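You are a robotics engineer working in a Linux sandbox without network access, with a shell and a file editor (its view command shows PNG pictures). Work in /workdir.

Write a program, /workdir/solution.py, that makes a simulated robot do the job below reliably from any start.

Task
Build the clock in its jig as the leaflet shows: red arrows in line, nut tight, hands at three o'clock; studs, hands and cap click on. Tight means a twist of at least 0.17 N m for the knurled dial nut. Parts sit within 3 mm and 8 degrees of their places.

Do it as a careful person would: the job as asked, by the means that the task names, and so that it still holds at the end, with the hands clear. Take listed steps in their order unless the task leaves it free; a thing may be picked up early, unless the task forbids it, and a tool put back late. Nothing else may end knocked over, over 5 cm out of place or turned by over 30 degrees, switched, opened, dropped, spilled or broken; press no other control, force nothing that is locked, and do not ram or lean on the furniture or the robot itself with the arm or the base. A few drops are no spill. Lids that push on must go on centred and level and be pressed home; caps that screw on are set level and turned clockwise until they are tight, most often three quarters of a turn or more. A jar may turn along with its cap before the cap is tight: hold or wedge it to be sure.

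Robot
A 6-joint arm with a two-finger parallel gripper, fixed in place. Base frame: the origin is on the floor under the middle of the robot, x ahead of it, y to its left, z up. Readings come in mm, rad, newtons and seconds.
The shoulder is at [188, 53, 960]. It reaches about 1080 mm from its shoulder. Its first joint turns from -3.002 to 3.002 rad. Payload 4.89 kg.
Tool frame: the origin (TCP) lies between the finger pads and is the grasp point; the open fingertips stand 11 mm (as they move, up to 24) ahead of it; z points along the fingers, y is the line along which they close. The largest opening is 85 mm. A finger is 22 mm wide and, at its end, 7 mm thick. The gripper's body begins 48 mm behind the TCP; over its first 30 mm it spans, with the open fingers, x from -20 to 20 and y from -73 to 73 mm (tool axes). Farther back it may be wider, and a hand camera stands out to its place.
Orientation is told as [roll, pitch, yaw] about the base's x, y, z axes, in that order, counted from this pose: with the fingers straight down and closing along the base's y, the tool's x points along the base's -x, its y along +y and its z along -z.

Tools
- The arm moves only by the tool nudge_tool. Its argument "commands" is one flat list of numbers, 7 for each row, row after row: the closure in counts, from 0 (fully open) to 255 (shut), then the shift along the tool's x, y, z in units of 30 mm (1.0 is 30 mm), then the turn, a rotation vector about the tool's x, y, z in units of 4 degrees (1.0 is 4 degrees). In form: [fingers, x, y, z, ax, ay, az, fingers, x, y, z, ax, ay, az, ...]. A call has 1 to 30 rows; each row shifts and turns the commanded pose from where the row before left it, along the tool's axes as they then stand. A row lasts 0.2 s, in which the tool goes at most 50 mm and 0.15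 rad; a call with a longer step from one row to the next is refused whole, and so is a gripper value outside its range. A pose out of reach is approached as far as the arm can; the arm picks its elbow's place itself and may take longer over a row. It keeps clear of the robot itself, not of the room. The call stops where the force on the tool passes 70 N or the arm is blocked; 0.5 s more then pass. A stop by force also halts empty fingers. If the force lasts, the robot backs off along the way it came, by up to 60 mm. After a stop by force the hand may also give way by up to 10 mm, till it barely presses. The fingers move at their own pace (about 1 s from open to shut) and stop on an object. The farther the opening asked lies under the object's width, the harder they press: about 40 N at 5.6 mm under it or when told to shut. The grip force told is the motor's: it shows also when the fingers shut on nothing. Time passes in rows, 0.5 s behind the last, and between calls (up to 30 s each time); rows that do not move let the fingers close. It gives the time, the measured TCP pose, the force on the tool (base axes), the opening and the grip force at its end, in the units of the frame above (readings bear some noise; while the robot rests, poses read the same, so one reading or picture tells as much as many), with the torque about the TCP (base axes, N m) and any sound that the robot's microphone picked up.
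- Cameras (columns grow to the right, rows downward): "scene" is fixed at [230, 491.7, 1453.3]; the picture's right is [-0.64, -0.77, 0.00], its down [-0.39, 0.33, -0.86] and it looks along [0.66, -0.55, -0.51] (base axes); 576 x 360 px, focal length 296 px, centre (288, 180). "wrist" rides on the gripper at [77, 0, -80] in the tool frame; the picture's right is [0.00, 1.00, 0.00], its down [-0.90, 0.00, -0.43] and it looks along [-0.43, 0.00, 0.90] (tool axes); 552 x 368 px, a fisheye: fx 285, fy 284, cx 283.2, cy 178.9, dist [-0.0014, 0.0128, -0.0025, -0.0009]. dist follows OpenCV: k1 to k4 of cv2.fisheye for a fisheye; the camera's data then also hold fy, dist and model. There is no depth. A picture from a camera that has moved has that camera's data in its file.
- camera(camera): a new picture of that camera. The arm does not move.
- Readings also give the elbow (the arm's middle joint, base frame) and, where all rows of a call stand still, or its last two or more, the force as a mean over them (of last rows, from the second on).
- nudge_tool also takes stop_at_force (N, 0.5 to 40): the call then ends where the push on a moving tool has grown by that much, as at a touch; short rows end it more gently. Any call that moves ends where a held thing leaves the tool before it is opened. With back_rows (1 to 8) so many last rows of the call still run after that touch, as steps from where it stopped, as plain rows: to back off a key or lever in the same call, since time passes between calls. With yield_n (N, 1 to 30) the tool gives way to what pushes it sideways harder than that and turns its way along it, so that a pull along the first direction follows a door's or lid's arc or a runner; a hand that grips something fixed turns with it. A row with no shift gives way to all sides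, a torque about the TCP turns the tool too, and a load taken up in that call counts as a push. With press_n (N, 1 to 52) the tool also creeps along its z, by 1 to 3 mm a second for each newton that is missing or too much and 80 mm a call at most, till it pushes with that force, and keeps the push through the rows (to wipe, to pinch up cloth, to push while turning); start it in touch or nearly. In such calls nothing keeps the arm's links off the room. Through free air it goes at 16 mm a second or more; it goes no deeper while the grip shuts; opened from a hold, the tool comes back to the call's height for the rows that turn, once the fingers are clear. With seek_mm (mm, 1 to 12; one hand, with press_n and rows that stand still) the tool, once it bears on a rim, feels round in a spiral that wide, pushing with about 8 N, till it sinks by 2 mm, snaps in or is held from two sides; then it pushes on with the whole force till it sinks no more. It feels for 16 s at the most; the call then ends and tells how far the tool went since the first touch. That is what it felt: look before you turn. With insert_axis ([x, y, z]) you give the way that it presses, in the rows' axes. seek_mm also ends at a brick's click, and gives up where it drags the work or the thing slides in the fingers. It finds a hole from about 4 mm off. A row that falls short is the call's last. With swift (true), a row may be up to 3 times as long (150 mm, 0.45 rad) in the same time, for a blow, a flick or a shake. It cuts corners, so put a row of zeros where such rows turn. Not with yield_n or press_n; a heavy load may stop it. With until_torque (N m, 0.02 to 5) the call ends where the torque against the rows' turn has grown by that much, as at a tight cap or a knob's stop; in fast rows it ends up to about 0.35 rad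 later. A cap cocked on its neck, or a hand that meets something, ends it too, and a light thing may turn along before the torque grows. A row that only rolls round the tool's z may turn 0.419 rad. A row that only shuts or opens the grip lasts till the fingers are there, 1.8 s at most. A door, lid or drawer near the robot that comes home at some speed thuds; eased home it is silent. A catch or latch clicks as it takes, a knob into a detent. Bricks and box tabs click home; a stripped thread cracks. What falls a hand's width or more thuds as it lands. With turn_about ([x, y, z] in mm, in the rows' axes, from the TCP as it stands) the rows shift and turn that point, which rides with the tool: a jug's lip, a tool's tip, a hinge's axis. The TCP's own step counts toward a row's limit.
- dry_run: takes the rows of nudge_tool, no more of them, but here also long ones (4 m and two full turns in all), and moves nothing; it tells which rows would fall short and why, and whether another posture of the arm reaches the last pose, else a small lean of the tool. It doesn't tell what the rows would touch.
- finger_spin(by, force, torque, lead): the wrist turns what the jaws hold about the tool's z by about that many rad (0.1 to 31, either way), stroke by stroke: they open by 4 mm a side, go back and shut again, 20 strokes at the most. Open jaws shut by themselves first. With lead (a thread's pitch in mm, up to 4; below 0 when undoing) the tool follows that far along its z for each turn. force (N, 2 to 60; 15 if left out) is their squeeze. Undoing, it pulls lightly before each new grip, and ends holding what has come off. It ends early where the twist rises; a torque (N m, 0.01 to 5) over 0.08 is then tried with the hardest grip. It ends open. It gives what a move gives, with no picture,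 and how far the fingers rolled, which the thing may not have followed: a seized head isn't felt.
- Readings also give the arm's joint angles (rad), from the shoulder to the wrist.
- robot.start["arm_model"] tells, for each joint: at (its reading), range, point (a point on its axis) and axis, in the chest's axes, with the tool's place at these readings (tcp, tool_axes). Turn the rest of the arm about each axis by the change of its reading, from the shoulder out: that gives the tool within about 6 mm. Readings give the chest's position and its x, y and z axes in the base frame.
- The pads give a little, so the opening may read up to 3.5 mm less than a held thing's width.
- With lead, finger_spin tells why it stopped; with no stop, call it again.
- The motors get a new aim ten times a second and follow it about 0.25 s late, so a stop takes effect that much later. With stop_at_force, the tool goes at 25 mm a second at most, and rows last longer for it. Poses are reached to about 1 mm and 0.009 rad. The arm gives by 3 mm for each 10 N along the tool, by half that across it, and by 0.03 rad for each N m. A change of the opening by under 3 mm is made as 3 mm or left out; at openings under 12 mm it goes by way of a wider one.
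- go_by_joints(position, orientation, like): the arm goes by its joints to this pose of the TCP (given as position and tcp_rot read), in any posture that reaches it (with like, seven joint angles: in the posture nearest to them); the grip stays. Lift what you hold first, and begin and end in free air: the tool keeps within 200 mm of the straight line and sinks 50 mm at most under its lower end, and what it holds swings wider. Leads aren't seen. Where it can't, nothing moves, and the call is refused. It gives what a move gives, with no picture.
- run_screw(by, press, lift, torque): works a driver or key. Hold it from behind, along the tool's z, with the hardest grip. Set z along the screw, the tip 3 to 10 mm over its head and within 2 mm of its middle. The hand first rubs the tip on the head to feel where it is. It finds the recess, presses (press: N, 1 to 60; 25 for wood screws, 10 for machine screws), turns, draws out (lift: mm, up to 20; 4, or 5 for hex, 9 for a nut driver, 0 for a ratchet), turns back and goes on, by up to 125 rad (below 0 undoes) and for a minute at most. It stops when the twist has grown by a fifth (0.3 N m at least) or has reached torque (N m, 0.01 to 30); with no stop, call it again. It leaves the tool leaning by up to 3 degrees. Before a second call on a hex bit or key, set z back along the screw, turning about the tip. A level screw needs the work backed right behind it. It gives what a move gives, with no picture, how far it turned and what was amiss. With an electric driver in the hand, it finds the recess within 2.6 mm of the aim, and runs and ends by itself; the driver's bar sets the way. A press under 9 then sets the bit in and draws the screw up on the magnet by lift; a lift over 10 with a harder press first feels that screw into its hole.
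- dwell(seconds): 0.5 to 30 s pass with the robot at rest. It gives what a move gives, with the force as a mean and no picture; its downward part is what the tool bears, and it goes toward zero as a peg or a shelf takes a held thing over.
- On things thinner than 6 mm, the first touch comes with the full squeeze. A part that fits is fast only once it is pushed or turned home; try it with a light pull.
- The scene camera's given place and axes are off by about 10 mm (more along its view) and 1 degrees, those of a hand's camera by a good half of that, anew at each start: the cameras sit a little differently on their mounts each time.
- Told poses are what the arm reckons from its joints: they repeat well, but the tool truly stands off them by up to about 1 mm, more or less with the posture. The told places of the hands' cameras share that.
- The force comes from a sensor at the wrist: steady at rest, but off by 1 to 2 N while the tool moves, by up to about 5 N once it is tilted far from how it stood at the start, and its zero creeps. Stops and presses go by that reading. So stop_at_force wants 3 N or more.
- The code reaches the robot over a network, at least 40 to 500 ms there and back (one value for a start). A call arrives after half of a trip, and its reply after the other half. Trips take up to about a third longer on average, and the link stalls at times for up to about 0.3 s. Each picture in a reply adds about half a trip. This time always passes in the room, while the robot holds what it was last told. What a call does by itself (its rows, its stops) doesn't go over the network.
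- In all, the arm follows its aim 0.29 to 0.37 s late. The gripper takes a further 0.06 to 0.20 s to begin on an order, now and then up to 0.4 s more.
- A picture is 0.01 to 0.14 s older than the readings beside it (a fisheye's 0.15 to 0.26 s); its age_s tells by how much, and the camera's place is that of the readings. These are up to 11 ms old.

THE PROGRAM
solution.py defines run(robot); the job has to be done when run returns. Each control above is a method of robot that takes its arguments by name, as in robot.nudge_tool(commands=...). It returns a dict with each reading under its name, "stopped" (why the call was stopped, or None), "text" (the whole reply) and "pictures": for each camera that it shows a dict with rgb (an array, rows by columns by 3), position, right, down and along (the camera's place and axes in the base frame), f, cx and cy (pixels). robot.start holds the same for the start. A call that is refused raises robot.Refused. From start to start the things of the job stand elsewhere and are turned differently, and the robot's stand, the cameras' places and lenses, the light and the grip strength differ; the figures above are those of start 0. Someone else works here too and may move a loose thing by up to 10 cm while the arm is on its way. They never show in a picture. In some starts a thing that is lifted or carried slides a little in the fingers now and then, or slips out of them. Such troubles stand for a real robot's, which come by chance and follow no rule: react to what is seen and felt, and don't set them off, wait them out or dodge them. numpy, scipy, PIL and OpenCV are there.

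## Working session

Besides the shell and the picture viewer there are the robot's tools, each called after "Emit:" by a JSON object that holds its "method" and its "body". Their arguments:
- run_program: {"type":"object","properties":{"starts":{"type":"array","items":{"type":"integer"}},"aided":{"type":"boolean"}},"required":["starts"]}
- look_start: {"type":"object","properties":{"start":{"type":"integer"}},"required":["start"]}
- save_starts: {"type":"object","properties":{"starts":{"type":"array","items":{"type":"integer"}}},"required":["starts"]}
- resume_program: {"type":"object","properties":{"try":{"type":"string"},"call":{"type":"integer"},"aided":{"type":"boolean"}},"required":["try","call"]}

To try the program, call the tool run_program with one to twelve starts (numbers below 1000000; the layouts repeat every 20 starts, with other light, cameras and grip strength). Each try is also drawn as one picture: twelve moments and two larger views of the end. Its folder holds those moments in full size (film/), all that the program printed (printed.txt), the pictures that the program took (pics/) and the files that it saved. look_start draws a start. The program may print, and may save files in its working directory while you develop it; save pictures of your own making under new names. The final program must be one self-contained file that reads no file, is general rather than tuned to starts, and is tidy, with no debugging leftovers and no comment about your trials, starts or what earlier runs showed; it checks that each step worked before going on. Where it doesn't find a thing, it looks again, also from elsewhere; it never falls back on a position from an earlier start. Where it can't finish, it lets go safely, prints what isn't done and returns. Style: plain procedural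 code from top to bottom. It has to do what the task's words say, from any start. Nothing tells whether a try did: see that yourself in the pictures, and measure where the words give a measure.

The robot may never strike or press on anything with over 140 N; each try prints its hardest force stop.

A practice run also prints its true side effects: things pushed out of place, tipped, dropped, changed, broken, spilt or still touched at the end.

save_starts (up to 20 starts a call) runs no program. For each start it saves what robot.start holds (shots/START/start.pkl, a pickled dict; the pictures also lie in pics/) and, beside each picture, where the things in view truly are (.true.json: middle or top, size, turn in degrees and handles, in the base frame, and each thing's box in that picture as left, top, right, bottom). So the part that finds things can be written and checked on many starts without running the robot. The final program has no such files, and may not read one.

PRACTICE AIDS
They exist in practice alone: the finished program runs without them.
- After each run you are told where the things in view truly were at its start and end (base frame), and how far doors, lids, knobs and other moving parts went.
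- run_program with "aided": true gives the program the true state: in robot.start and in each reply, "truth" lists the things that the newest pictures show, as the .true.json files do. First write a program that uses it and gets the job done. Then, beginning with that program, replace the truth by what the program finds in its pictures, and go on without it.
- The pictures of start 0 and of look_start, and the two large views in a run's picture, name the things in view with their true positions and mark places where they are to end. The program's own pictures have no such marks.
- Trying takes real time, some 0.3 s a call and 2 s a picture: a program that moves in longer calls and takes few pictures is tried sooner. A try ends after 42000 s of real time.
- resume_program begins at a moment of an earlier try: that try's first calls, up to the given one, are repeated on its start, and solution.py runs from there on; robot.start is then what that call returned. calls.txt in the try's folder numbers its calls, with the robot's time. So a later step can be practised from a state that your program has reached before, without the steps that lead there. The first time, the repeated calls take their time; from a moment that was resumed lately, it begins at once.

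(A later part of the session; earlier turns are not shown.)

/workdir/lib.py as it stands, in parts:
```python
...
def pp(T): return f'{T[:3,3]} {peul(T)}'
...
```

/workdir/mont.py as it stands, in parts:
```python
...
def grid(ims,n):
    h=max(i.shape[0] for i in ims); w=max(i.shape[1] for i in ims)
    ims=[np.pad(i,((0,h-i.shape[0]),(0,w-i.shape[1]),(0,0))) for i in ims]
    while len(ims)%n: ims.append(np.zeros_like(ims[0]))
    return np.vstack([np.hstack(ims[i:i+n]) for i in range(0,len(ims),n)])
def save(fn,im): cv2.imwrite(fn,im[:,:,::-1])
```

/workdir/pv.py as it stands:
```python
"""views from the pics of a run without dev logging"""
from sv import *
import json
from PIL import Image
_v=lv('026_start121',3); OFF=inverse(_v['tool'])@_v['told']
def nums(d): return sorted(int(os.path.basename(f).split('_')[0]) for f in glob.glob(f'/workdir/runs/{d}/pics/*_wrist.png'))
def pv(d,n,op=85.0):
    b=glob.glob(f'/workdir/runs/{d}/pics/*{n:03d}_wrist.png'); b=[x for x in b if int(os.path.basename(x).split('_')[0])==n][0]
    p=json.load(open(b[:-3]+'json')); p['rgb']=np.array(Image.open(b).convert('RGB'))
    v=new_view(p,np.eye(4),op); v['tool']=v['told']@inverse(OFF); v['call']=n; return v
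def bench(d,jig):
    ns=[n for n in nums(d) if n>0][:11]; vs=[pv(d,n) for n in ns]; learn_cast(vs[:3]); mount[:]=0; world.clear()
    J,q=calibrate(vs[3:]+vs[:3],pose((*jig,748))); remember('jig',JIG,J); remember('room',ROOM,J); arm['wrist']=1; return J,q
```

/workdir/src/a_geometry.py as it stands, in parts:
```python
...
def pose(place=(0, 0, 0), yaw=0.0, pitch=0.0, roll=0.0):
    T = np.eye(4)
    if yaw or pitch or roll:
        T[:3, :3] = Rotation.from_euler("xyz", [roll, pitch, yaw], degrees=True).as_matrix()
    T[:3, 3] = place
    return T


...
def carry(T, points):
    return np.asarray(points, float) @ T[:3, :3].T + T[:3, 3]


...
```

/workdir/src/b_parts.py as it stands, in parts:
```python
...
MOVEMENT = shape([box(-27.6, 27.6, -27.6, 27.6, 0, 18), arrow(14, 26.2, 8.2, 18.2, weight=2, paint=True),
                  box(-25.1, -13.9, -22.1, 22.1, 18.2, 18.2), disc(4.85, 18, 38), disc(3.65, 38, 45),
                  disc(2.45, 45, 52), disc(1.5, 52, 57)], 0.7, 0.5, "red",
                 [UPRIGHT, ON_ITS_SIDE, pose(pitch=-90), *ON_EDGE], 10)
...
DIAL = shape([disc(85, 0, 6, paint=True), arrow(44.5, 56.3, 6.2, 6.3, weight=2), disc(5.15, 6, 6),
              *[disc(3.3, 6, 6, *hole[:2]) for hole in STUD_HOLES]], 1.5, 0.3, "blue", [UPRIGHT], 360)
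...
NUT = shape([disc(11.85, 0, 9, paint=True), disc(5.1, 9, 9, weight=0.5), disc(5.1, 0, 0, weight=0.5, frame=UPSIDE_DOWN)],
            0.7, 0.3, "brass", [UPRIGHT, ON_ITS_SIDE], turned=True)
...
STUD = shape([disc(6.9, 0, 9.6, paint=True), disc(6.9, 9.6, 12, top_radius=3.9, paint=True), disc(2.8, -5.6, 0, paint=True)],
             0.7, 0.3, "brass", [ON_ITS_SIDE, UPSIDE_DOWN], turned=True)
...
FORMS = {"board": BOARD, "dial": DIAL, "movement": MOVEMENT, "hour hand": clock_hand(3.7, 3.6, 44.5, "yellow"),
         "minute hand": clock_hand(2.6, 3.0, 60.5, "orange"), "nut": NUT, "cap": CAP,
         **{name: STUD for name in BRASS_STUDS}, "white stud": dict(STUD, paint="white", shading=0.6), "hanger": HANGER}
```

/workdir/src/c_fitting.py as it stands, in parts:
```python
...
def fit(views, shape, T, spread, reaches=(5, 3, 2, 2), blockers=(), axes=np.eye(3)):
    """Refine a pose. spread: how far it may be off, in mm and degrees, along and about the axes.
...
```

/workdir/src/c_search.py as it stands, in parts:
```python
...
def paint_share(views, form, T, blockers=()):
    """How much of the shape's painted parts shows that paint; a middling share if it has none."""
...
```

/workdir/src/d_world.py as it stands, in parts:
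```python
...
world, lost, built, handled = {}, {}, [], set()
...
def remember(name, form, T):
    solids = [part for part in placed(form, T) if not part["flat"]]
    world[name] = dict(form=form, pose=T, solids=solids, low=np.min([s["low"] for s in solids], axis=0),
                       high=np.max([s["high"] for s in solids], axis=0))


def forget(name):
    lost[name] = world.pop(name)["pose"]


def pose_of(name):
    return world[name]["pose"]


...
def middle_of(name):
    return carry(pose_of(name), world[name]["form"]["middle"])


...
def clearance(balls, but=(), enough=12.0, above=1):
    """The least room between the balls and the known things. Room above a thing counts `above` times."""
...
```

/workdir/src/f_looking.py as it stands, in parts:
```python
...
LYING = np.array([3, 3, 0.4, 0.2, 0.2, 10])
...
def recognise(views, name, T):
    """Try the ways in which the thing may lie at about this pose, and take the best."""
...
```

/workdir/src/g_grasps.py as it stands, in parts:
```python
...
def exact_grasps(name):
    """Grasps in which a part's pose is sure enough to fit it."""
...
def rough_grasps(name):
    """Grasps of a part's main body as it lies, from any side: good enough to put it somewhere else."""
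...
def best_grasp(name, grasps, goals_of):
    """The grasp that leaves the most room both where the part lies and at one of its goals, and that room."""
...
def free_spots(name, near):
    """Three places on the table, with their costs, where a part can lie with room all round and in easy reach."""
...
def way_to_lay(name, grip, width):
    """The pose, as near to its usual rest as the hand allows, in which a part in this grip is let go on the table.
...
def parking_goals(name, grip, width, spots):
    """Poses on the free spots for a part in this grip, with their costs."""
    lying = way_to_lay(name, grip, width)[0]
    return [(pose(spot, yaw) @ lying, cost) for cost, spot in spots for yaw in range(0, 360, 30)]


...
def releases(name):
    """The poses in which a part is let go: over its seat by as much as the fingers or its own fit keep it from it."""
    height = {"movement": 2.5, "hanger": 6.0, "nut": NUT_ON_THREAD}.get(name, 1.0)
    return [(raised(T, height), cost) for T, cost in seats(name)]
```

```bash
cd /workdir && cat src/h_handling.py
```

```text
# ---------------------------------------------------------------- taking, carrying and setting down


def correct(robot, goal):
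    """Move by what is missing to the goal; the arm takes its aim in whole millimetres. False if nothing is."""
    missing = np.round(0.8 * (goal[:3, 3] - arm["tool"][:3, 3]))
    if not missing.any() and angle_between(arm["tool"], goal) < 0.6:
        return False
    go(robot, stepped(arm["aim"], np.r_[missing, turn_between(arm["tool"], goal)]), step=10, turn=4)
    return True


def descend(robot, goal, step=2):
    """Go straight down to the goal's height, or until something is touched twice. Returns the height that is left."""
    for tries in range(6):
        before = arm["tool"][2, 3]
        arrived = go(robot, raised(arm["aim"], goal[2, 3] - before), step=step, stop_at_force=5)
        left = arm["tool"][2, 3] - goal[2, 3]
        if arrived or left < 2 or (tries and before - arm["tool"][2, 3] < 1):
            break
        step = 1
    return left


def rise(robot, by):
    if not go(robot, raised(arm["aim"], by), step=9):
        raise Setback(f"the arm was stopped as it rose ({arm['reply']['stopped']})")


def push_down(robot, force, rows=6, **options):
    """Press straight down with a force, and then ease off."""
    down = (-arm["aim"][2, :3]).tolist()
    follow(robot, [arm["aim"]] * rows, press_n=force, insert_axis=down, **options)
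    if still_held():
        follow(robot, [arm["aim"]] * 6, press_n=3, insert_axis=down)


def sight_again(robot, name, spread):
    """Make sure that a part is still in its place, and take its pose from here."""
    T, quality = likeness([look(robot)], name, pose_of(name), spread, expected=True)
    if quality < 0.2 or gap(T, pose_of(name)) > 3:
        forget(name)
        raise Setback(f"the {name} is no longer where it was")
    remember(name, FORMS[name], T)


def hold(name, grip, looks=()):
    """Note how a part sits in the fingers, and the pictures that show it so."""
    arm.update(held=name, grip=grip, load=filling(FORMS[name], grip), looks=list(looks))
    if not looks:
        arm["first_grip"] = grip


def empty_hand():
    lost[arm["held"]] = arm["tool"] @ arm["grip"]
    arm.update(held=None, grip=None, load=(), width=-1.0)


def shut_on(robot, name, grip, width):
    set_fingers(robot, 0)
    forget(name)
    if not width - 4.5 < opening() < width + 4:
        missed = opening()
        set_fingers(robot, max(missed, width) + 8)
        raise Setback(f"the fingers closed to {missed} mm on the {name}")
    hold(name, grip)
    handled.add(name)
    arm.update(width=opening(), snapped=False)


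def let_go(robot):
    set_fingers(robot, arm["width"] + 7)
    empty_hand()


def still_held():
    return opening() > arm["width"] / 2


def ends_seen(view, form, T):
    """How well a picture bears out those edges of a held part that move when it slides."""
    trace = trace_edges(view, form, T, 2)
    return support([dict(trace, weight=trace["weight"] * trace["across"][:, 1] ** 2)]) if trace else 0.0


def dial_in_hand(view):
    """The held dial shows edge-on, as a strip. The strip's two ends tell where its middle is."""
    eye, middle = eye_of(view), carry(arm["grip"], DIAL["middle"])
    angles = np.radians(np.arange(-66, 16, 0.1))
    lines = np.array([np.c_[eye[0] + 160 * np.sin(angles), y + 0 * angles, eye[2] + 160 * np.cos(angles)] for y in (-1, 0, 1)])
    colours = sample(view["smooth"], project(view, lines)).mean(axis=0)
    step = np.linalg.norm(np.roll(colours, 2, 0) - np.roll(colours, -2, 0), axis=1) / (np.linalg.norm(colours, axis=1) + 30)
    edge = step / (step + 0.1)
    shifts = np.array(list(product(np.arange(-4, 4.1, 0.2), [0], np.arange(-4, 14.1, 0.2))))
    x, _, z = (middle + shifts - eye).T
    merit = -0.02 * shifts[:, 0] ** 2 - 0.01 * abs(shifts[:, 2])
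    for side in (1, -1):
        within = np.max([np.roll(edge, side * k) for k in range(7, 40)], axis=0)
        merit += np.interp(np.arctan2(x, z) + side * np.arcsin(85 / np.hypot(x, z)), angles, edge - 0.7 * within)
    if arm["looks"] and merit.max() < merit[np.linalg.norm(shifts, axis=1) < 0.9].max() + 0.2:
        return arm["grip"]
    return shifted(arm["grip"], shifts[merit.argmax()])


def check_grip(view):
    """See how the part sits in the fingers.

    The camera rides with the part and tells little along its line of sight. So the part is taken to sit
    about as it was grasped, unless a slide or swing under its weight fits the picture clearly better.
    """
    name, first = arm["held"], arm["first_grip"]
    if not still_held():
        raise Setback(f"the {name} has slipped out")
    form = FORMS[name]
    view = dict(view, told=inverse(view["tool"]) @ view["told"], tool=np.eye(4), down=unit(-view["tool"][2, :3] * [1, 0, 1]))
    looks = arm["looks"] + [view]
    if name == "dial":
        return hold(name, dial_in_hand(view), looks)
    turns = [0.1] * 3 if form["turned"] else [0.5, 1, 1]
    best = fit(looks, form, first, [0.8, 0.4, 0.15, *turns], (4, 3, 2, 2))[0]
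    best_merit = ends_seen(view, form, best) - 0.02 * gap(best, first) ** 2
    tips = (0, 0, fingertip(arm["width"]) - 4)
    swings = [0] if form["turned"] else [0, -8, 8, -16, 16, -25, 25]
    downs = [view["down"]] + [other["down"] for other in looks[-2:-1] if other["down"] @ view["down"] < 0.9]
    for down, slide, swing in product(downs, range(0, 13, 2), swings):
        guess = shifted(turned_about(tips, (0, 1, 0), swing) @ arm["grip"], slide * down)
        free = [0.15, 0.4, 1.5, turns[0], 3 if swing else 0.1, turns[2]]
        T = fit([view], form, guess, free, (3, 2, 2), axes=np.c_[cross((0, 1, 0), down), (0, 1, 0), down])[0]
        merit = ends_seen(view, form, T) - 0.12 - 0.004 * slide - 0.06 * bool(swing)
        if merit > best_merit and ((T - first)[:3, 3] @ down > 2.2 or angle_between(T, first) > 4):
            best, best_merit, looks = T, merit, []
    hold(name, best, looks)


def pick(robot, name, grasp):
    set_fingers(robot, grasp["open"])
    travel(robot, raised(pose_of(name) @ grasp["tool"], 35))
    sight_again(robot, name, [1.5, 1.5, 0.3, 0.3, 0.3, 2])
    tool = pose_of(name) @ grasp["tool"]
    correct(robot, raised(tool, 35))
    if descend(robot, tool) > 3:
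        forget(name)
        raise Setback(f"the fingers met something over the {name}")
    off = (inverse(arm["tool"]) @ tool)[:3, 3] * [1, 0, 1]
    shut_on(robot, name, pose(off) @ grasp["grip"], grasp["width"])
    rise(robot, 45)
    if grasp["exact"]:
        check_grip(look(robot))


def put_down(robot):
    """Lay the held part on a free spot."""
    name = arm["held"]
    goals = parking_goals(name, arm["grip"], arm["width"], free_spots(name, arm["tool"][:3, 3]))
    goal, room, _ = best_goal(name, arm["grip"], arm["width"], goals)
    if room < -20:
        raise Setback(f"there is no place for the {name}")
    tool = goal @ inverse(arm["grip"])
    travel(robot, raised(tool, 25))
    descend(robot, raised(tool, -2))
    let_go(robot)
    rise(robot, 40)


def lay_dial(robot, seat, bearing):
    poses = dial_release_poses(arm["aim"], seat, bearing)
    set_fingers(robot, 14)
    empty_hand()
    lost["dial"] = seat
    follow(robot, poses, [counts_for(min(DIAL_GAP, 14 + i)) for i in range(len(poses))])
    rise(robot, 60)


def put_dial_back(robot):
    """Lay the held dial where it was taken: on the bare table it could not be picked up again."""
    bearing = heading(inverse(arm["grip"])[:3, 3])
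    tool = dial_over_seat(lost["dial"], bearing) @ inverse(arm["grip"])
    travel(robot, raised(tool, 40))
    descend(robot, tool)
    lay_dial(robot, lost["dial"], bearing)


def track(views, names, spread, blockers):
    """Shift these things, as one, to where the pictures show them."""
    frame = pose_of(names[0])
    whole = shape([part for name in names for part in placed(world[name]["form"], inverse(frame) @ pose_of(name))], 1.2, 0.4)
    T, quality, _ = fit(views, whole, frame, spread, (5, 3, 2, 2), [*blockers, *solids_but("room", *names)])
    if quality > 0.3:
        for name in names:
            remember(name, world[name]["form"], T @ inverse(frame) @ pose_of(name))
    return quality


def track_clock(views, blockers=()):
    """Follow the clock as the pictures show it from here.

    It has some play in its jig, but until the dial is on, a single picture may show too little of it to tell.
    """
    if "dial" not in built:
        track(views, ["jig", *built], [1, 1, 0.2, 0.02, 0.02, 0.02], blockers)
    if "dial" in built or (built and len(views) > 1):
        track(views, built, [1.5, 1.5, 0.4, 0.05, 0.05, 2], blockers)


def hover(robot, goal_of, height):
    """Hold the part exactly this high over the pose that goal_of() gives. Returns the tool's pose down there."""
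    travel(robot, raised(goal_of() @ inverse(arm["grip"]), height + 20))
    for turn in range(4):
        view = look(robot)
        check_grip(view)
        track_clock([view], placed(FORMS[arm["held"]], view["tool"] @ arm["grip"]))
        home = goal_of() @ inverse(arm["grip"])
        if turn == 3 or not correct(robot, raised(home, height)):
            return home


def lower_into_place(robot, home, slack):
    """Lower the held part until it is within slack of home, feeling for the hole where it bears on a rim."""
    for _ in range(3):
        if descend(robot, home, 1) <= slack or arm["snapped"] or not still_held():
            break
        push_down(robot, 8, rows=2, seek_mm=2)
        if arm["tool"][2, 3] - home[2, 3] <= slack or np.linalg.norm((arm["tool"] - home)[:2, 3]) > 3.5:
            break
    return still_held() and (arm["snapped"] or arm["tool"][2, 3] - home[2, 3] <= slack)


def feel_for_hole(robot, home, slack):
    """Lower a held stud. Where its peg bears on the dial, lift it and try a little aside: dragging it would twist it."""
    along, across = unit(home[:3, 2] * [1, 1, 0]), unit(home[:3, 1] * [1, 1, 0])
    for a, b in ((0, 0), (1, 0), (-1, 0), (0, 1), (0, -1), (2, 0), (-2, 0), (1, 1), (-1, -1), (1, -1), (-1, 1)):
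        if a or b:
            rise(robot, 3)
            place = home[:3, 3] + 1.1 * (a * along + b * across)
            go(robot, shifted(arm["aim"], np.round(place - arm["tool"][:3, 3]) * [1, 1, 0]))
        if descend(robot, home, 1) <= slack or arm["snapped"] or not still_held():
            return still_held()
    return False


def recover(robot):
    """After a setback: back off upward, put down what is still held, and unfold the wrist."""
    rest(robot)
    arm["aim"] = arm["tool"]
    if arm["held"] and not still_held():
        empty_hand()
    go(robot, raised(arm["aim"], np.clip(900 - arm["aim"][2, 3], 5, 50)), step=5, stop_at_force=15)
    if arm["held"] == "dial":
        put_dial_back(robot)
    elif arm["held"]:
        put_down(robot)
    fold_wrist(robot, 1)
```

```bash
cd /workdir && cat src/i_steps.py
```

```text
# ---------------------------------------------------------------- the steps of the job


def from_the_clock(point):
    return np.linalg.norm((point - pose_of("jig")[:3, 3])[:2])


def ways_in_the_clock(name, views):
    """Poses in which a part may have come down in or near its seat."""
    seat = seats(name)[0][0]
    if "stud" in name:
        return [pose(carry(pose_of("dial"), hole + up * UP)) for hole in STUD_HOLES for up in (6, 9)]
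    heights = dict(movement=(0, 9), hanger=(0, 8, 20), dial=(0, 10), nut=(0, 2, 5.7, 9, 12, 19)).get(name, (0, 3, 7, 14))
    turns = [0] if FORMS[name]["turned"] else range(0, 360, 10)
    ways = [raised(seat, height) @ pose(yaw=turn) for height in heights for turn in turns]
    if name == "hanger":
        x, y = seat[:2, 3]
        ways += [T for T, _ in search(views, HANGER, pose(18 * UP), (x - 90, x + 90, y - 90, y + 90), 19, 1.0, turns, 4)]
    return ways


def look_at_seat(robot, name, enough=0.55):
    """See whether and how a part sits in the clock. Any way but the right one needs a likeness of enough."""
    seat, spread = seats(name)[0][0], [2, 2, 2, 3, 3, 5]
    set_fingers(robot, 85)
    views = close_views(robot, name, seat, (-60, 60))
    track_clock(views, placed(FORMS[name], seat))
    T, quality = likeness(views, name, seats(name)[0][0], spread, expected=True)
    if quality < 0.45 or name == "nut":
        found = [likeness(views, name, guess, spread, (6, 4, 2), True) for guess in ways_in_the_clock(name, views)]
        T, quality = likeness(views, name, max(found, key=lambda pair: pair[1])[0], spread, (3, 2), True)
        if quality < enough:
            return
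    remember(name, FORMS[name], T)


def check_nut_on_thread():
    """A nut that lies upside down slides past its thread, down to the dial."""
    T = pose_of("nut")
    if from_the_clock(T[:3, 3]) < 4 and T[2, 2] > 0 and T[2, 3] < DIAL_FACE + NUT_ON_THREAD / 2:
        remember("nut", NUT, turned_over(T))


def seek(robot, name):
    """Look for a thing round about its last place, and then all over the table."""
    set_fingers(robot, 85)
    place = lost.get(name, pose_of("jig"))[:3, 3] * [1, 1, 0] + TABLE * UP
    take_stock(robot, [name], [view for turn in (-60, 60) for view in look_at(robot, place, 250, turn, 5, but=FORMS)])
    if name not in world:
        lost.pop(name, None)


def find(robot, name):
    """Make sure of where the part is that comes next."""
    near_clock = name in lost and from_the_clock(lost[name][:3, 3]) < 100
    if name not in world and near_clock:
        look_at_seat(robot, name)
    if name not in world:
        seek(robot, name)
    if name not in world and near_clock:
        look_at_seat(robot, name, 0.35)
    if name not in world:
        raise DeadEnd(f"the {name} is not to be seen")


def park(robot, name):
    """Move a part to a free spot, where it can be taken from any side, and turn it toward its usual rest."""
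    spots = free_spots(name, middle_of(name))
    grasps = [dict(grasp, cost=grasp["cost"] + way_to_lay(name, grasp["grip"], grasp["width"])[1])
              for grasp in exact_grasps(name) + rough_grasps(name) if (pose_of(name) @ grasp["tool"])[2, 2] < -0.2]
    grasp, _ = best_grasp(name, grasps, lambda grasp: parking_goals(name, grasp["grip"], grasp["width"], spots))
    if grasp is None:
        forget(name)
        raise Setback(f"there is no room to take the {name}")
    pick(robot, name, grasp)
    put_down(robot)
    set_fingers(robot, 85)
    identify(robot, name, lost[name])


def clear_jig(robot, but):
    """Move away the small parts that lie where the clock is to be."""
    for _ in range(12):
        for name in loose_things():
            if name in lost and name not in world and name != but:
                seek(robot, name)
        near = [name for name in loose_things() if name in world and name not in ("board", "dial", "movement", but)
                and from_the_clock(middle_of(name)) < 105 + FORMS[name]["size"]]
        if not near:
            return
        park(robot, max(near, key=lambda name: middle_of(name)[2]))
    raise Setback("the jig is not clear")


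def height_over_seat(name):
    return pose_of(name)[2, 3] - seats(name)[0][0][2, 3]


def sits_right(name, degrees=5):
    """Whether a part is in its seat, or as near as it gets before it is pressed or screwed home."""
    T = pose_of(name)
    seat = min((goal for goal, _ in seats(name)), key=lambda goal: angle_between(goal, T))
    loose = name == "nut" or "stud" in name
    return (np.linalg.norm((T - seat)[:2, 3]) < 3 and -2 < height_over_seat(name) < (8 if loose else 2.5)
            and tilt_of(T) < (12 if loose else 5)
            and (FORMS[name]["turned"] or abs(wrap(heading(T[:3, 0]) - heading(seat[:3, 0]))) < degrees))


def insert(robot, name):
    """Bring the held part into its seat and let go."""
    goal, room, _ = best_goal(name, arm["grip"], arm["width"], releases(name))
    if room < -2:
        raise Setback(f"the {name} does not sit well in the fingers")

    def goal_of():
        return min((T for T, _ in releases(name)), key=lambda T: angle_between(T, goal))

    height = 12 if name == "movement" else 9 if "stud" in name else SHAFT_TIP + 4 - goal[2, 3]
    for _ in range(3):
        home = hover(robot, goal_of, height)
        if (feel_for_hole if "stud" in name else lower_into_place)(robot, raised(home, -1.5), 3.5):
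            break
        if not still_held():
            raise Setback(f"the {name} has slipped out")
        rise(robot, home[2, 3] + height + 10 - arm["tool"][2, 3])
    else:
        raise Setback(f"the {name} does not go into its place")
    for force in (15, 30) if "hand" in name or name == "cap" else ():
        if not arm["snapped"]:
            push_down(robot, force)
    let_go(robot)
    rise(robot, 45)


def transfer(robot, name, least_room):
    """Take a part to its seat, or to a free spot if it needs a better grasp."""
    goals = releases(name)
    grasp, room = best_grasp(name, exact_grasps(name), lambda grasp: goals)
    if grasp is None or room < least_room:
        park(robot, name)
    else:
        pick(robot, name, grasp)
        insert(robot, name)


def take_dial(robot, bearing, flip):
    def pick_pose(raised_by=0):
        return dial_pick_pose(pose_of("dial"), bearing, flip, raised_by)

    back = pose((0, 0, -40))
    set_fingers(robot, DIAL_GAP)
    travel(robot, raised(pick_pose() @ back, 50))
    go(robot, pick_pose() @ back, step=10, stop_at_force=6)
    sight_again(robot, "dial", [1.5, 1.5, 0.3, 0.1, 0.1, 0.5])
    correct(robot, pick_pose() @ back)
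    try:
        if not go(robot, arm["aim"] @ inverse(back), step=5, stop_at_force=4):
            raise Setback("the fingers met the dial's rim")
        follow(robot, [pick_pose(angle) for angle in range(1, 13)])
        lifted = [pick_pose(angle) for angle in np.linspace(13, DIAL_SLOPE, 7)]
        shut_on(robot, "dial", inverse(rim_tool(bearing, flip)), 6)
    except Setback:
        go(robot, arm["aim"] @ back, step=8)
        raise
    follow(robot, lifted)
    rise(robot, 70)
    check_grip(look(robot))


def transfer_dial(robot):
    side, bearing, flip, room = best_rim_grasp(pose_of("dial"), seats("dial")[0][0])
    if room < 0:
        raise Setback("there is no room to take the dial")
    fold_wrist(robot, side)
    take_dial(robot, bearing, flip)
    for _ in range(3):
        home = hover(robot, lambda: dial_over_seat(seats("dial")[0][0], bearing), SHAFT_TIP + 5 - 768 - DIAL_DROP)
        if lower_into_place(robot, home, 2.5):
            break
        rise(robot, 40)
    else:
        raise Setback("the dial does not go over the shaft")
    lay_dial(robot, seats("dial")[0][0], bearing)
    fold_wrist(robot, 1)


def seat_part(robot, name):
    for rounds in range(7):
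        if "dial" not in built:
            clear_jig(robot, name)
        find(robot, name)
        if name == "nut":
            check_nut_on_thread()
        if sits_right(name):
            built.append(name)
            return
        if name == "dial":
            transfer_dial(robot)
        else:
            transfer(robot, name, 1.5 if rounds == 0 else -2)
    raise Setback(f"the {name} is not in its place")


def upright_over(name, place, width):
    """An upright tool pose at a place in the clock, turned so that it has the most room."""
    poses = [hand_pose(place, heading(place - SHOULDER) + turn) for turn in (0, -30, 30, -60, 60, -90, 90, -120, 120)]
    touched = [name, "movement", "dial"]
    return max(poses, key=lambda T: room_along([T, raised(T, 10), raised(T, 30)], width, but=touched, enough=6))


def stand_over(robot, name, height, width):
    """Hold the upright hand exactly over a part in the clock, with its fingertips this high."""
    def goal():
        return upright_over(name, np.array([*pose_of(name)[:2, 3], height + fingertip(width)]), width)

    set_fingers(robot, width)
    travel(robot, raised(goal(), 15))
    track_clock([look(robot)])
    correct(robot, goal())


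def tighten_nut(robot, name):
    grip_height = DIAL_FACE + 2.5 + fingertip(24)
    stand_over(robot, name, SHAFT_TIP + 3, 36)
    place = np.array([*arm["tool"][:2, 3], grip_height])
    if descend(robot, pose(place)) > 2:
        raise Setback("the fingers met something beside the nut")
    for _ in range(9):
        reply = note(robot.finger_spin(by=6.28, force=20, torque=0.25, lead=1.0))
        arm.update(aim=arm["tool"], counts=counts_for(opening()))
        if reply["stopped"]:
            break
        correct(robot, hand_pose(place, heading(-arm["tool"][:3, 0])))
    tight = "torque asked" in str(reply["stopped"])
    rise(robot, 45)
    look_at_seat(robot, name)
    if not tight or pose_of(name)[2, 3] > DIAL_FACE + 1.5:
        raise Setback("the nut is not tight on the dial")


def press_home(robot, name):
    """Press a part with the fingertips until it clicks; they straddle the shaft where it sticks out."""
    top = pose_of(name)[2, 3] + FORMS[name]["corners"][:, 2].max()
    width = {"hour hand": 7, "minute hand": 6}.get(name, 0)
    stand_over(robot, name, top + 8 if width == 0 else SHAFT_TIP + 4, width)
    if descend(robot, pose((0, 0, top - 6 + fingertip(width)))) < 1:
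        raise Setback(f"the fingertips did not meet the {name}")
    for force in (15, 30, 45, 52):
        if not arm["snapped"]:
            push_down(robot, force)
    rise(robot, 30)


def click_on(robot, name):
    """Seat a part and see that it clicks. Without a click, it has to be seen right down after the hardest push."""
    if name in built:
        built.remove(name)
        if name in world:
            forget(name)
    seat_part(robot, name)
    if not arm["snapped"]:
        press_home(robot, name)
    if not arm["snapped"]:
        forget(name)
        built.remove(name)
        find(robot, name)
        if not sits_right(name) or height_over_seat(name) > 0.7:
            raise Setback(f"the {name} did not click")
        built.append(name)
    arm["snapped"] = False


def inspect(robot, name):
    """A last look at the clock."""
    set_fingers(robot, 85)
    views = close_views(robot, "dial", pose_of("dial"))
    track_clock(views)
    amiss = []
    for part in built[built.index("dial"):]:
        T, quality = likeness(views, part, pose_of(part), [1, 1, 1, 1, 1, 3], expected=True)
        remember(part, FORMS[part], T)
        if (quality < 0.25 and part != "nut") or not sits_right(part, 8):
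            amiss.append(part)
    if amiss:
        raise DeadEnd(f"these parts do not look right: {', '.join(amiss)}")


def survey(robot, name):
    views = find_bench(robot)
    take_stock(robot, loose_things(), views + tour(robot, 0))


def check_table(robot, name):
    """Make sure of where all parts are: one that lay on the jig would be shut in under the dial."""
    set_fingers(robot, 85)
    take_stock(robot, loose_things(), tour(robot, 0))


def attempt(robot, step, name):
    """Do a step, and after a setback begin it afresh."""
    for tries in range(8):
        try:
            if tries:
                recover(robot)
            if tries and built:
                set_fingers(robot, 85)
                track_clock(close_views(robot, "movement", pose_of("movement"), (-60, 60)))
            return step(robot, name)
        except DeadEnd:
            raise
        except (Setback, robot.Refused) as why:
            print(f"{name}: {why}")
    raise Setback(f"the {name} keeps failing")


def withdraw(robot):
    """Let go of what is still held, on the table if that can be done, and take the hand up and away."""
    try:
        recover(robot)
    except (Setback, robot.Refused):
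        if arm["held"]:
            descend(robot, pose((0, 0, TABLE)), 4)
            let_go(robot)
    go(robot, raised(arm["aim"], np.clip(1000 - arm["aim"][2, 3], 1, 150)), stop_at_force=15)


STEPS = [(survey, "table"), (seat_part, "movement"), (seat_part, "hanger"), (check_table, "dial"),
         (seat_part, "dial"), (seat_part, "nut"), (tighten_nut, "nut"),
         *[(click_on, name) for name in ["white stud", *BRASS_STUDS, "hour hand", "minute hand", "cap"]], (inspect, "clock")]


def run(robot):
    for store in (world, lost, built, handled):
        store.clear()
    arm.update(counts=0.0, held=None, grip=None, load=(), width=-1.0, snapped=False, offsets=[])
    note(robot.start)
    arm["aim"] = arm["tool"]
    for number, (step, name) in enumerate(STEPS):
        try:
            attempt(robot, step, name)
        except Setback as why:
            left = [name] if step is inspect else dict.fromkeys(part for _, part in STEPS[max(number, 1):-1])
            print(f"Stopped: {why}. Not done: {', '.join(left)}.")
            break
    else:
        print("The clock is built.")
    withdraw(robot)
```

```bash
cd /workdir && cat mont.py sv.py lib.py devrun.py mk.sh lg.sh; cat runs/030_start200/printed.txt; cat > t5.py <<'E'
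from pv import *
from mont import *
d='030_start200'
ns=[n for n in nums(d) if 740<n<800]
print(ns)
ims=[pv(d,n)['rgb'] for n in ns[:16]]
save(grid(ims,4),'v/a.png')
E
python3 t5.py
```

```text
import cv2,numpy as np,glob,pickle,sys
def load(f): return pickle.load(open(f,'rb'))
def grid(ims,n):
    h=max(i.shape[0] for i in ims); w=max(i.shape[1] for i in ims)
    ims=[np.pad(i,((0,h-i.shape[0]),(0,w-i.shape[1]),(0,0))) for i in ims]
    while len(ims)%n: ims.append(np.zeros_like(ims[0]))
    return np.vstack([np.hstack(ims[i:i+n]) for i in range(0,len(ims),n)])
def save(fn,im): cv2.imwrite(fn,im[:,:,::-1])
"""sv.py rundir name call call ... : overlay of held-part fits"""
from devrun import *
def lv(d,c):
    v=loadv(glob.glob(f'/workdir/runs/{d}/v{c:04d}*')[0]); mount[:]=v['mount']; return v
def calls(d,a,b): return [int(os.path.basename(f)[1:5]) for f in sorted(glob.glob(f'/workdir/runs/{d}/v*.pkl')) if a<=int(os.path.basename(f)[1:5])<=b]
def tru(v,key): return [(t['centre'],t['yaw'],t['tilt']) for t in v['truth'] or [] if key in t['name']]
def over(v,form,T,half=70,scale=3,ctr=None,sp=1.5):
    p=carry(T,edge_points(form['solids'],carry(inverse(T),eye_of(v)),sp)[0]); p=p[in_sight(v,p)]
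    return draw(v,p,scale,half,carry(T,form['middle']) if ctr is None else ctr)
import glob,pickle
for _f in sorted(glob.glob('/workdir/src/[a-z]_*.py')): exec(compile(open(_f).read(),_f,'exec'))
from mont import grid,save,load
def oldview(f):
    d=load(f); T=np.eye(4); T[:3,:3]=d['R']; T[:3,3]=d['p']
    v=new_view(d['pic'],T,d['r']['grip_width']); v['truth']=d['truth']; return v
def draw(view,pts,scale=3,half=None,ctr=None,col=(0,255,0)):
    uv=project(view,pts) if len(pts) else np.zeros((0,2))
    im=view['rgb']; o=np.zeros(2)
    if half:
        c=project(view,ctr) if ctr is not None else uv.mean(0)
        o=np.round(c).astype(int)-half
        im=cv2.warpAffine(im,np.array([[1,0,-o[0]],[0,1,-o[1]]],float),(2*half,2*half))
    im=cv2.resize(im,None,fx=scale,fy=scale,interpolation=cv2.INTER_CUBIC)
    for p in (uv-o+.5)*scale-.5: cv2.circle(im,(int(round(p[0])),int(round(p[1]))),1 if scale>2.5 else 0,col,-1)
    return im
import os,time
np.set_printoptions(suppress=True,linewidth=200,precision=2); import warnings; warnings.simplefilter("ignore")
def eul(T): return np.round(Rotation.from_matrix((T@FINGERS_DOWN)[:3,:3]).as_euler('xyz',degrees=True),1)
def peul(T): return np.round(Rotation.from_matrix(T[:3,:3]).as_euler('xyz',degrees=True),1)
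class Spy:
    """logs calls, keeps truth"""
    def __init__(s,robot,verbose=False):
        s.r=robot; s.start=robot.start; s.Refused=robot.Refused; s.truth=robot.start.get('truth'); s.verbose=verbose; s.n=0; s.log=open('log.txt','w'); s.tag=''
    def __getattr__(s,name):
        def call(**kw):
            s.n+=1
            r=getattr(s.r,name)(**kw)
            if r.get('truth') and name=='camera': s.truth=r['truth']
            if name not in('camera',):
                std=('time','position','tcp_rot','ft_force','torque','grip_width','finger_force','joint','elbow','chest','mean force')
                extra=[l for l in r['text'].split('\n') if not l.startswith(std)]
                o={k:v for k,v in kw.items() if k not in('commands','insert_axis')}; o.update({'rows':len(kw['commands'])//7} if 'commands' in kw else {}); o.update({'H':r['heard']} if 'heard' in r else {})
                line=f"#{s.n} {r.get('time')} {name[:5]} {o if name!='dwell' else ''} p={r.get('position')} F={r.get('mean force',r.get('ft_force'))} M={r.get('torque')} w={r.get('grip_width')}/{r.get('finger_force')} {str(extra or '').replace('; the commanded pose is now the measured one','').replace('the force on the tool changed by as much as was asked','FORCE')}"
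                print(line,file=s.log,flush=True)
                if s.verbose and (name!='dwell' or s.verbose>1): print(line)
            return r
        return call
_look=look
def look(robot):
    v=_look(robot); v['truth']=robot.truth; v['call']=robot.n; v['mount']=mount.copy(); v['aim']=arm['aim']
    pickle.dump({k:x for k,x in v.items() if k!='smooth'},open(f'v{robot.n:04d}{robot.tag}.pkl','wb')); return v
def begin(robot,verbose=False):
    robot=Spy(robot,verbose); note(robot.start); arm['aim']=arm['tool']; 
    arm['counts']=0 if robot.start['finger_force']<5 and opening()>84 else counts_for(opening()-(8 if robot.start['finger_force']>5 else 0)); return robot
def truth(robot,name): return [t for t in robot.truth if name in t['name']]
def tr(robot,name): return [(t['centre'],t['yaw'],t['tilt'],t['foot_top_z']) for t in truth(robot,name)]
def aimcam(c,dist,yaw,pitch,roll=0,up=0.15):
    T=hand_pose((0,0,0),yaw,pitch,roll); R=T[:3,:3]
    d=unit(R@np.array([-0.43,0,0.9])-up*R@np.array([-0.9,0,-0.43]))
    T[:3,3]=np.array(c)-d*dist-R@np.array([77,0,-80]); return T
def pp(T): return f'{T[:3,3]} {peul(T)}'
def rep(tag=''):
    r=arm['reply']; print(tag,'p',arm['tool'][:3,3],'F',r.get('mean force',r['ft_force']),'M',r['torque'],'w',r['grip_width'],r['finger_force'],r['stopped'] or '',[l for l in r['text'].split('\n') if not l.startswith(('time','position','tcp_rot','ft_force','torque','grip_width','finger_force','joint','elbow','chest','mean force'))] or '')
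FLAT=[2,2,.2,.1,.1,3]
def views(robot,c,dist,ops):
    o=[]
    for op in ops: go(robot,aimcam(c,dist,*op)); o.append(look(robot))
    return o
def align0(robot,goal,n=2):
    for i in range(n+1):
        v=look(robot)
        if (gap(arm['tool'],goal)<.45 and angle_between(arm['tool'],goal)<.4) or i==n: break
        arm['aim']=arm['tool']; go(robot,goal)
    return v
def scene(robot,name):
    save(name+'.png',robot.camera(camera='scene')['pictures']['scene']['rgb'])
_tr=tr
def tr(robot,name): return [(t['centre'],t['yaw'],t['tilt']) for t in robot.truth if name in t['name'] and not (name=='dial' and t['name']!='poured dial')]
def about(p,a): return pose(p)@pose(pitch=-a)@pose(-np.array(p))
def rep(tag=''):
    r=arm['reply']; print(tag,'p',arm['tool'][:3,3],'F',r.get('mean force',r['ft_force']),'M',r['torque'],'w',r['grip_width'],r['finger_force'],[l.split('; the commanded')[0].replace('the force on the tool changed by as much as was asked','FORCE') for l in r['text'].split('\n') if not l.startswith(('time','position','tcp_rot','ft_force','torque','grip_width','finger_force','joint','elbow','chest','mean force'))] or '')

def loadv(f):
    v=load(f); v.pop('free',None); v['smooth']=cv2.GaussianBlur(v['rgb'].astype(np.float32),(0,0),.6); return v
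"""dev wrapper: logs calls, saves views and a checkpoint at each step"""
import lib,sys,traceback
from lib import *
cur=[0]
def dump(robot,i,f=None):
    cur[0]=i
    st=dict(i=i,v=3,world={k:w['pose'] for k,w in world.items()},lost=dict(lost),built=list(built),arm=dict(arm),mount=mount.copy(),cast=cast.copy(),n=robot.n,handled=set(handled))
    pickle.dump(st,open(f or f'ck{i:02d}.pkl','wb'))
ALL=dict(FORMS,jig=JIG,room=ROOM,leaflet=LEAFLET,**{'dial rest':DIAL_REST})
def restore(f):
    st=load(f); world.clear(); lost.clear(); lost.update(st['lost']); built[:]=st['built']; arm.update(st['arm']); mount[:]=st['mount']; cast[:]=st['cast']; handled.clear(); handled.update(st.get('handled',st['built']))
    for k,T in st['world'].items():
        if k!='unknown': remember(k,ALL[k],T)
    if 'v' not in st and st['i']>=3: st['i']+=1
    if st.get('v',1)<3 and st['i']>7: st['i']=7+(st['i']-7)//2
    return st
R=[None]
def say(*a):
    if R[0]: print('  >',*a,file=R[0].log,flush=True)
def wrapf(name,fmt):
    f=getattr(lib,name)
    def g(*a,**k):
        r=f(*a,**k); say(name,fmt(r,*a,**k)); return r
    setattr(lib,name,g)
wrapf('check_grip',lambda r,v:f"{arm['held']} q={len(arm['looks'])} {pp(arm['grip'])}")
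wrapf('track',lambda r,v,n,*a:f"{n[0]} q={r:.2f} {pp(pose_of('dial' if 'dial' in n else n[0]))}")
wrapf('descend',lambda r,*a:f"left {r:.1f}")
wrapf('hover',lambda r,rb,g,h:f"err {(arm['tool']-raised(r,h))[:3,3]} {angle_between(arm['tool'],r):.1f} tool {eul(r)}")
wrapf('best_grasp',lambda r,n,*a:f"{n} room {r[1]:.1f} "+(f"cost {r[0]['cost']:.1f} exact {r[0]['exact']} tool {eul(pose_of(n)@r[0]['tool'])}" if r[0] else ''))
wrapf('best_rim_grasp',lambda r,*a:str(r))
wrapf('sits_right',lambda r,n,*a:f"{n} {r} {pp(pose_of(n))}")
_lk=lib.likeness
def lk(views,name,T,*a,**k):
    r=_lk(views,name,T,*a,**k); who=sys._getframe(1).f_code.co_name
    if who in('sight_again','seen_in_place') and (who!='seen_in_place' or r[1]<.35): say(who,name,f'q={r[1]:.2f} moved {(r[0]-T)[:3,3]} {angle_between(T,r[0]):.1f} -> {pp(r[0])}')
    return r
lib.likeness=lk
_rc=lib.recognise
def rc(views,name,T):
    r=_rc(views,name,T); say('recognise',name,f'q={r[1]:.2f} {pp(r[0])}'); return r
lib.recognise=rc
wrapf('look_at_seat',lambda r,rb,n,*a:f"{n} "+(pp(pose_of(n)) if n in world else 'none'))
wrapf('park',lambda r,rb,n:n)
_rec=lib.recover
def rec(robot):
    dump(robot,cur[0],f'ckR{robot.n}.pkl'); say('RECOVER',robot.n); _rec(robot)
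lib.recover=rec
def main(robot,ck=None,until=99,verbose=False,patch=None):
    t0=time.time(); robot=Spy(robot,verbose); R[0]=robot; first=0
    if ck:
        st=restore(ck); first=st['i']; robot.n=st['n']
        if patch: patch(robot)
        if 'ckR' in ck: _rec(robot)
    else: note(robot.start); arm['aim']=arm['tool']
    try:
        for i,(step,name) in enumerate(lib.STEPS):
            if first<=i<until:
                dump(robot,i); robot.tag=f'_{i:02d}'; say('=====',i,step.__name__,name,round(time.time()-t0)); lib.attempt(robot,step,name)
        dump(robot,min(until,len(lib.STEPS)))
        if until==99: withdraw(robot)
    except Exception: print(traceback.format_exc()[-700:])
    print('calls',robot.n,'wall',round(time.time()-t0))
def with_drops(names,seed,tilt=0.0):
    """practice only: let each named part fall once while it is carried to its seat"""
    rng=np.random.default_rng(seed); todo=set(names); _ins=lib.insert
    def ins(robot,name):
        if name in todo:
            todo.discard(name)
            goal=best_goal(name,arm['grip'],arm['width'],releases(name))[0]
            ps=route(arm['aim'],raised(goal@inverse(arm['grip']),50))
            if ps:
                k=int(rng.uniform(0,1)*len(ps)); 
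                if k: follow(robot,ps[:k])
                if rng.uniform()<tilt:
                    for _ in range(20):
                        T=raised(turned_about(arm['aim'][:3,3],toward(rng.uniform(0,360)),rng.uniform(30,70))@arm['aim'],30)
                        p2=route(arm['aim'],T)
                        if p2 and room_along([T],30)>10: follow(robot,p2); break
                say('DROP',name,pp(arm['tool']@arm['grip']))
                set_fingers(robot,arm['width']+10); set_fingers(robot,0)
                raise Setback('dropped for practice')
        return _ins(robot,name)
    lib.insert=ins
def fail_dial_once():
    _l=lib.lower_into_place; n=[0]
    def f(robot,home,slack):
        if arm['held']=='dial' and not n[0]: n[0]=1; raise Setback('practice')
        return _l(robot,home,slack)
    lib.lower_into_place=f

def no_push_in_insert():
    _p=lib.push_down
    def f(robot,force,rows=6,**o):
        if sys._getframe(1).f_code.co_name=='insert': return
        return _p(robot,force,rows,**o)
    lib.push_down=f
#!/bin/bash
# mk.sh [rundir ck [until [extra python]]] : write the dev solution.py; ck is 05 or R123
if [ -z "$1" ]; then A=""; else A=",ck='/workdir/runs/$1/ck$2.pkl',until=${3:-99}"; python3 -c "
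from mont import *
print('resume call',load('/workdir/runs/$1/ck$2.pkl')['n'])"; fi
printf "import sys; sys.path.insert(0,'/workdir')\nimport devrun\nfrom devrun import *\ndef run(robot):\n    ${4:-pass}\n    devrun.main(robot$A)\n" > /workdir/solution.py
#!/bin/bash
# lg.sh rundir fromstep tostep [all]: show the log of these steps
awk -v a=$2 -v b=$3 '/> =====/{s=$3} s>=a&&s<=b' /workdir/runs/$1/log.txt | { if [ -z "$4" ]; then grep -E "^  >|stopped|'H'|seek|spin|finge"; else grep -v dwell; fi; } | sed -E "s/ M=\[[^]]*\]//; s/nudge //; s/; the commanded pose now lies[^\"]*//; s/'stop_at_force'/saf/; s/ +/ /g; s/\[ /[/g; s/ \]/]/g" | cut -c1-220
movement: the arm was stopped on its way (stopped in row 13: the held thing left the tool; the commanded pose is now the measured one)
brass stud C: the arm was stopped on its way (stopped in row 8: the held thing left the tool; the commanded pose is now the measured one)
brass stud C: there is no room to take the brass stud C
brass stud C: there is no room to take the brass stud C
brass stud C: there is no room to take the brass stud C
brass stud C: there is no room to take the brass stud C
brass stud C: there is no room to take the brass stud C
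brass stud C: there is no room to take the brass stud C
brass stud C: there is no room to take the brass stud C
Stopped: the brass stud C keeps failing. Not done: brass stud C, hour hand, minute hand, cap.
[741, 744, 747, 750, 753, 756, 759, 762, 765, 768, 771, 775, 778, 781, 784, 787, 790, 793, 796, 799]Traceback (most recent call last):
  File "/workdir/t5.py", line 7, in <module>
    save(grid(ims,4),'v/a.png')
    ~~~~^^^^^^^^^^^^^^^^^^^^^^^
  File "/workdir/mont.py", line 8, in save
    def save(fn,im): cv2.imwrite(fn,im[:,:,::-1])
                                    ~~^^^^^^^^^^
TypeError: string indices must be integers, not 'tuple'
```

```bash
cd /workdir && cat > t5.py <<'E'
from pv import *
from mont import *
d='030_start200'
ns=[n for n in nums(d) if 740<n<800]
ims=[]
for n in ns[4:16]:
    im=pv(d,n)['rgb'].copy(); cv2.putText(im,str(n),(10,30),0,1,(255,0,0),2); ims.append(im)
save('v/a.png',grid(ims,3))
E
python3 t5.py
```

```text
(no output)
```

View /workdir/v/a.png

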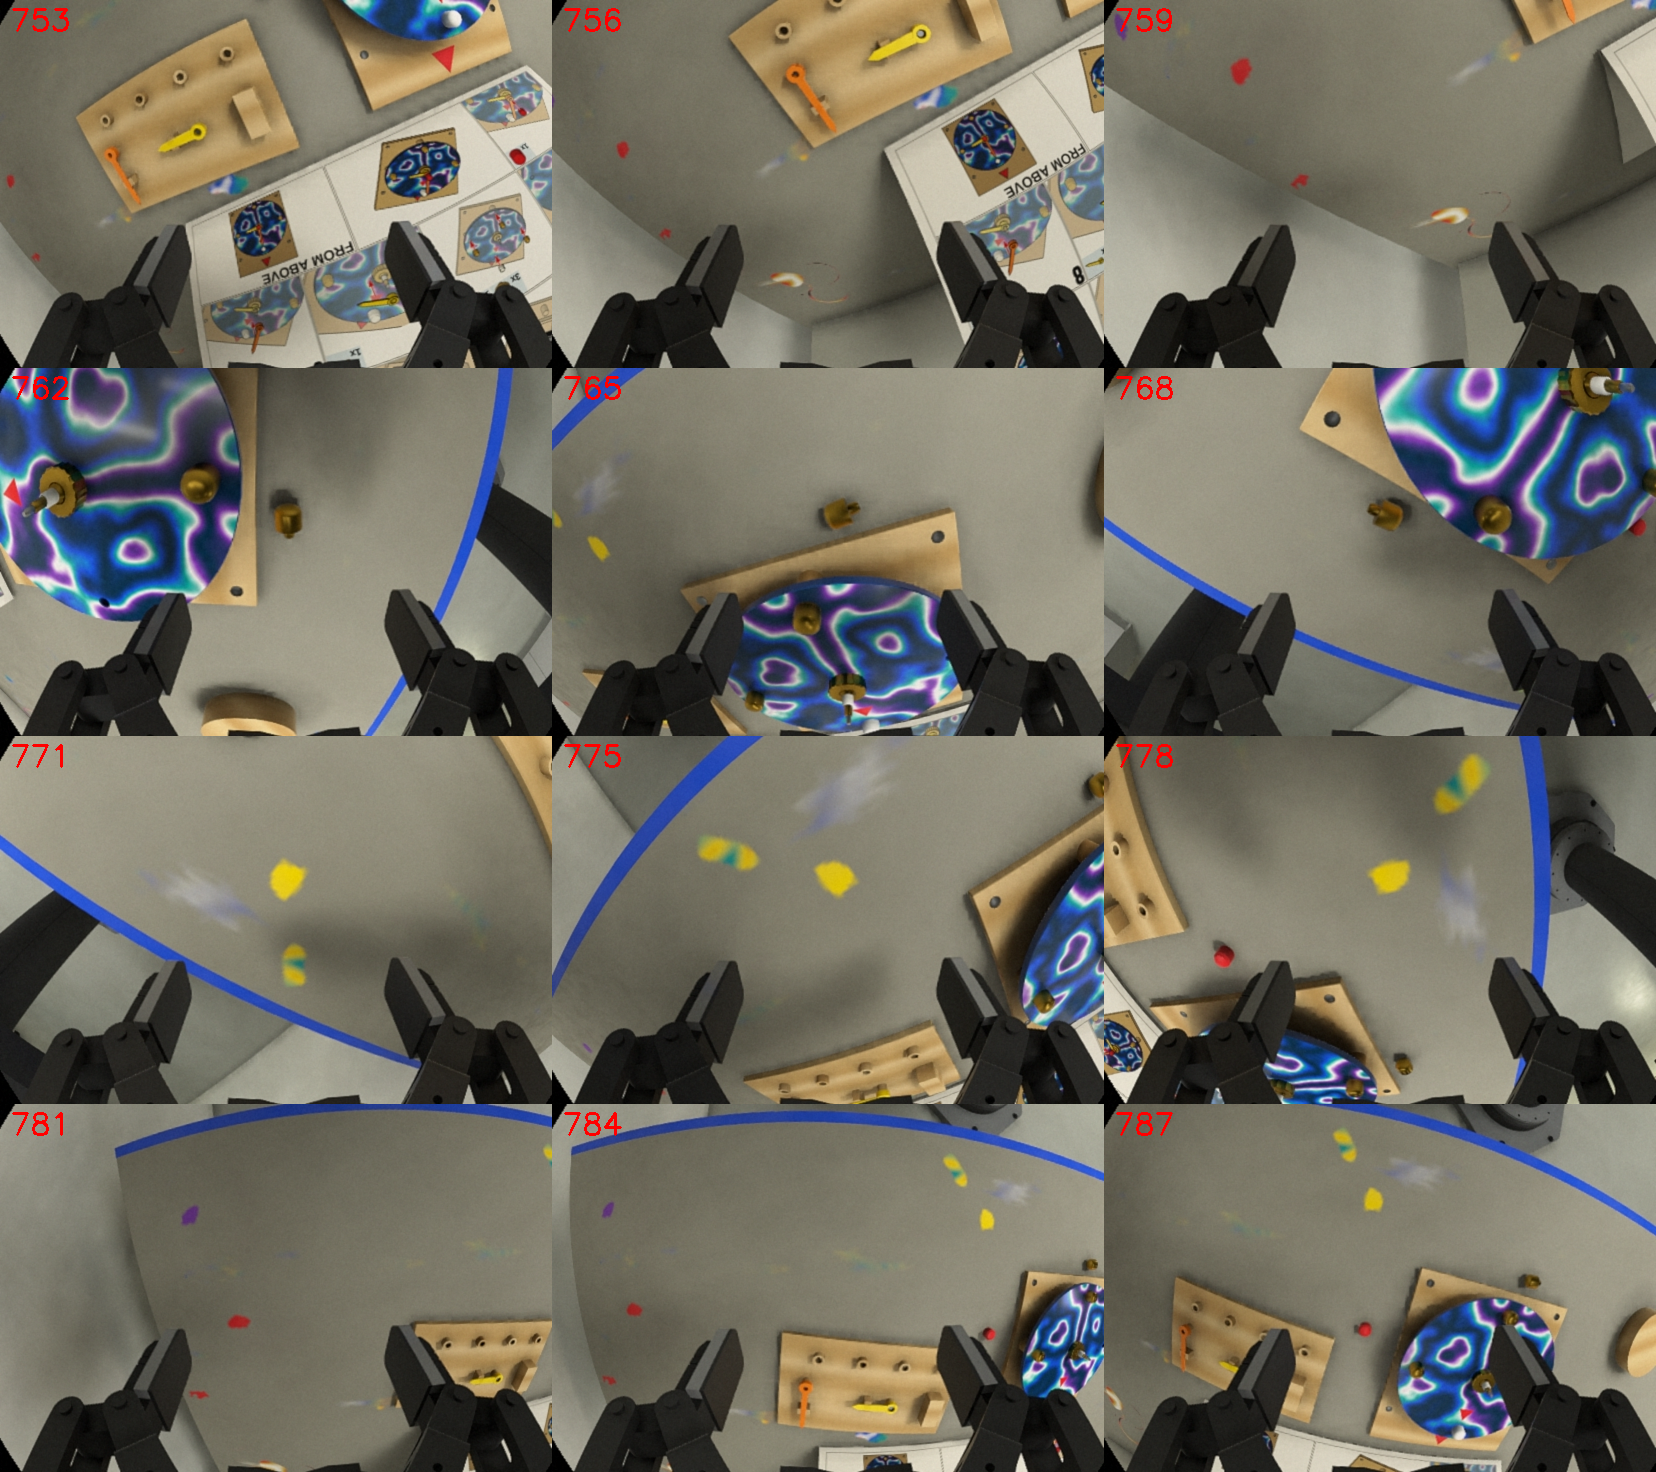

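```bash
cd /workdir && cat > t4.py <<'E'
from pv import *
import lib
d='030_start200'
print(bench(d,(710,-200)))
remember('movement',MOVEMENT,pose((710,-200,748))); remember('dial',DIAL,pose((710,-200,768))); remember('nut',NUT,pose((710,-200,774)))
for n,p in (('white stud',(780,-200)),('brass stud A',(710,-270)),('brass stud B',(640,-200))): remember(n,FORMS[n],pose((*p,774)))
built[:]=['movement','dial','nut','white stud','brass stud A','brass stud B']; handled.add('brass stud C')
name='brass stud C'
for ns,P in (((762,765,768),(605,-170)),((991,994,997),(605,-170)),((1209,1212,1216),(605,-170)),((771,775,778),(574,-347))):
    vs=[pv(d,n) for n in ns]
    T,q=lib.recognise(vs,name,pose((*P,740))@STUD['rests'][0])
    core = carry(T, FORMS[name]["solids"][0]["corners"].mean(axis=0))
    print(ns,q,pp(T),clearance(np.array([[*core, 0.0]]), but=("unknown", "dial rest")),fit(vs,STUD,T,LYING,(2,))[1:],paint_share(vs,STUD,T))
    if P[0]==605:
        remember(name,STUD,T)
        goals=releases(name)
        g,room=lib.best_grasp(name,exact_grasps(name),lambda g:goals); print(room, g and g['cost'])
        spots = free_spots(name, middle_of(name))
        grasps = [dict(grasp, cost=grasp["cost"] + way_to_lay(name, grasp["grip"], grasp["width"])[1])
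              for grasp in exact_grasps(name) + rough_grasps(name) if (pose_of(name) @ grasp["tool"])[2, 2] < -0.2]
        g,room = lib.best_grasp(name, grasps, lambda grasp: parking_goals(name, grasp["grip"], grasp["width"], spots)); print(room,g and g['cost'])
        forget(name)
E
python3 t4.py
```

```text
(array([[   1.  ,   -0.  ,   -0.  ,  710.31],
       [   0.  ,    1.  ,    0.  , -200.17],
       [   0.  ,   -0.  ,    1.  ,  748.69],
       [   0.  ,    0.  ,    0.  ,    1.  ]]), np.float64(0.8265301197057184))
(762, 765, 768) 0.6014498993698457 [ 640.15 -200.07  784.75] [-180.    -0.1   -0. ] -3.6460726245409205 (np.float64(0.6188784969385348), np.float64(1.0)) 0.8112978514008979
-1000.0 None
0.1587230271384925 3.6163756537065654
(991, 994, 997) 0.6171631500511319 [ 640.18 -200.14  784.61] [180.  -0.   0.] -3.788507850118549 (np.float64(0.6136283769938532), np.float64(1.0)) 0.8125555357685013
-1000.0 None
0.143404315633461 3.605664135682606
(1209, 1212, 1216) 0.6195591797390313 [ 640.12 -200.17  784.64] [-180.    0.   -0.] -3.762068421296476 (np.float64(0.6297853164599014), np.float64(1.0)) 0.8044706912937974
-1000.0 None
0.13875932436496896 3.606827450121342
(771, 775, 778) 0.36129714510965016 [ 569.39 -349.02  741.98] [ 180.    72.3 -154.9] -0.14480534916242505 (np.float64(0.3622482825735875), np.float64(1.0)) 0.7611100562981603
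```

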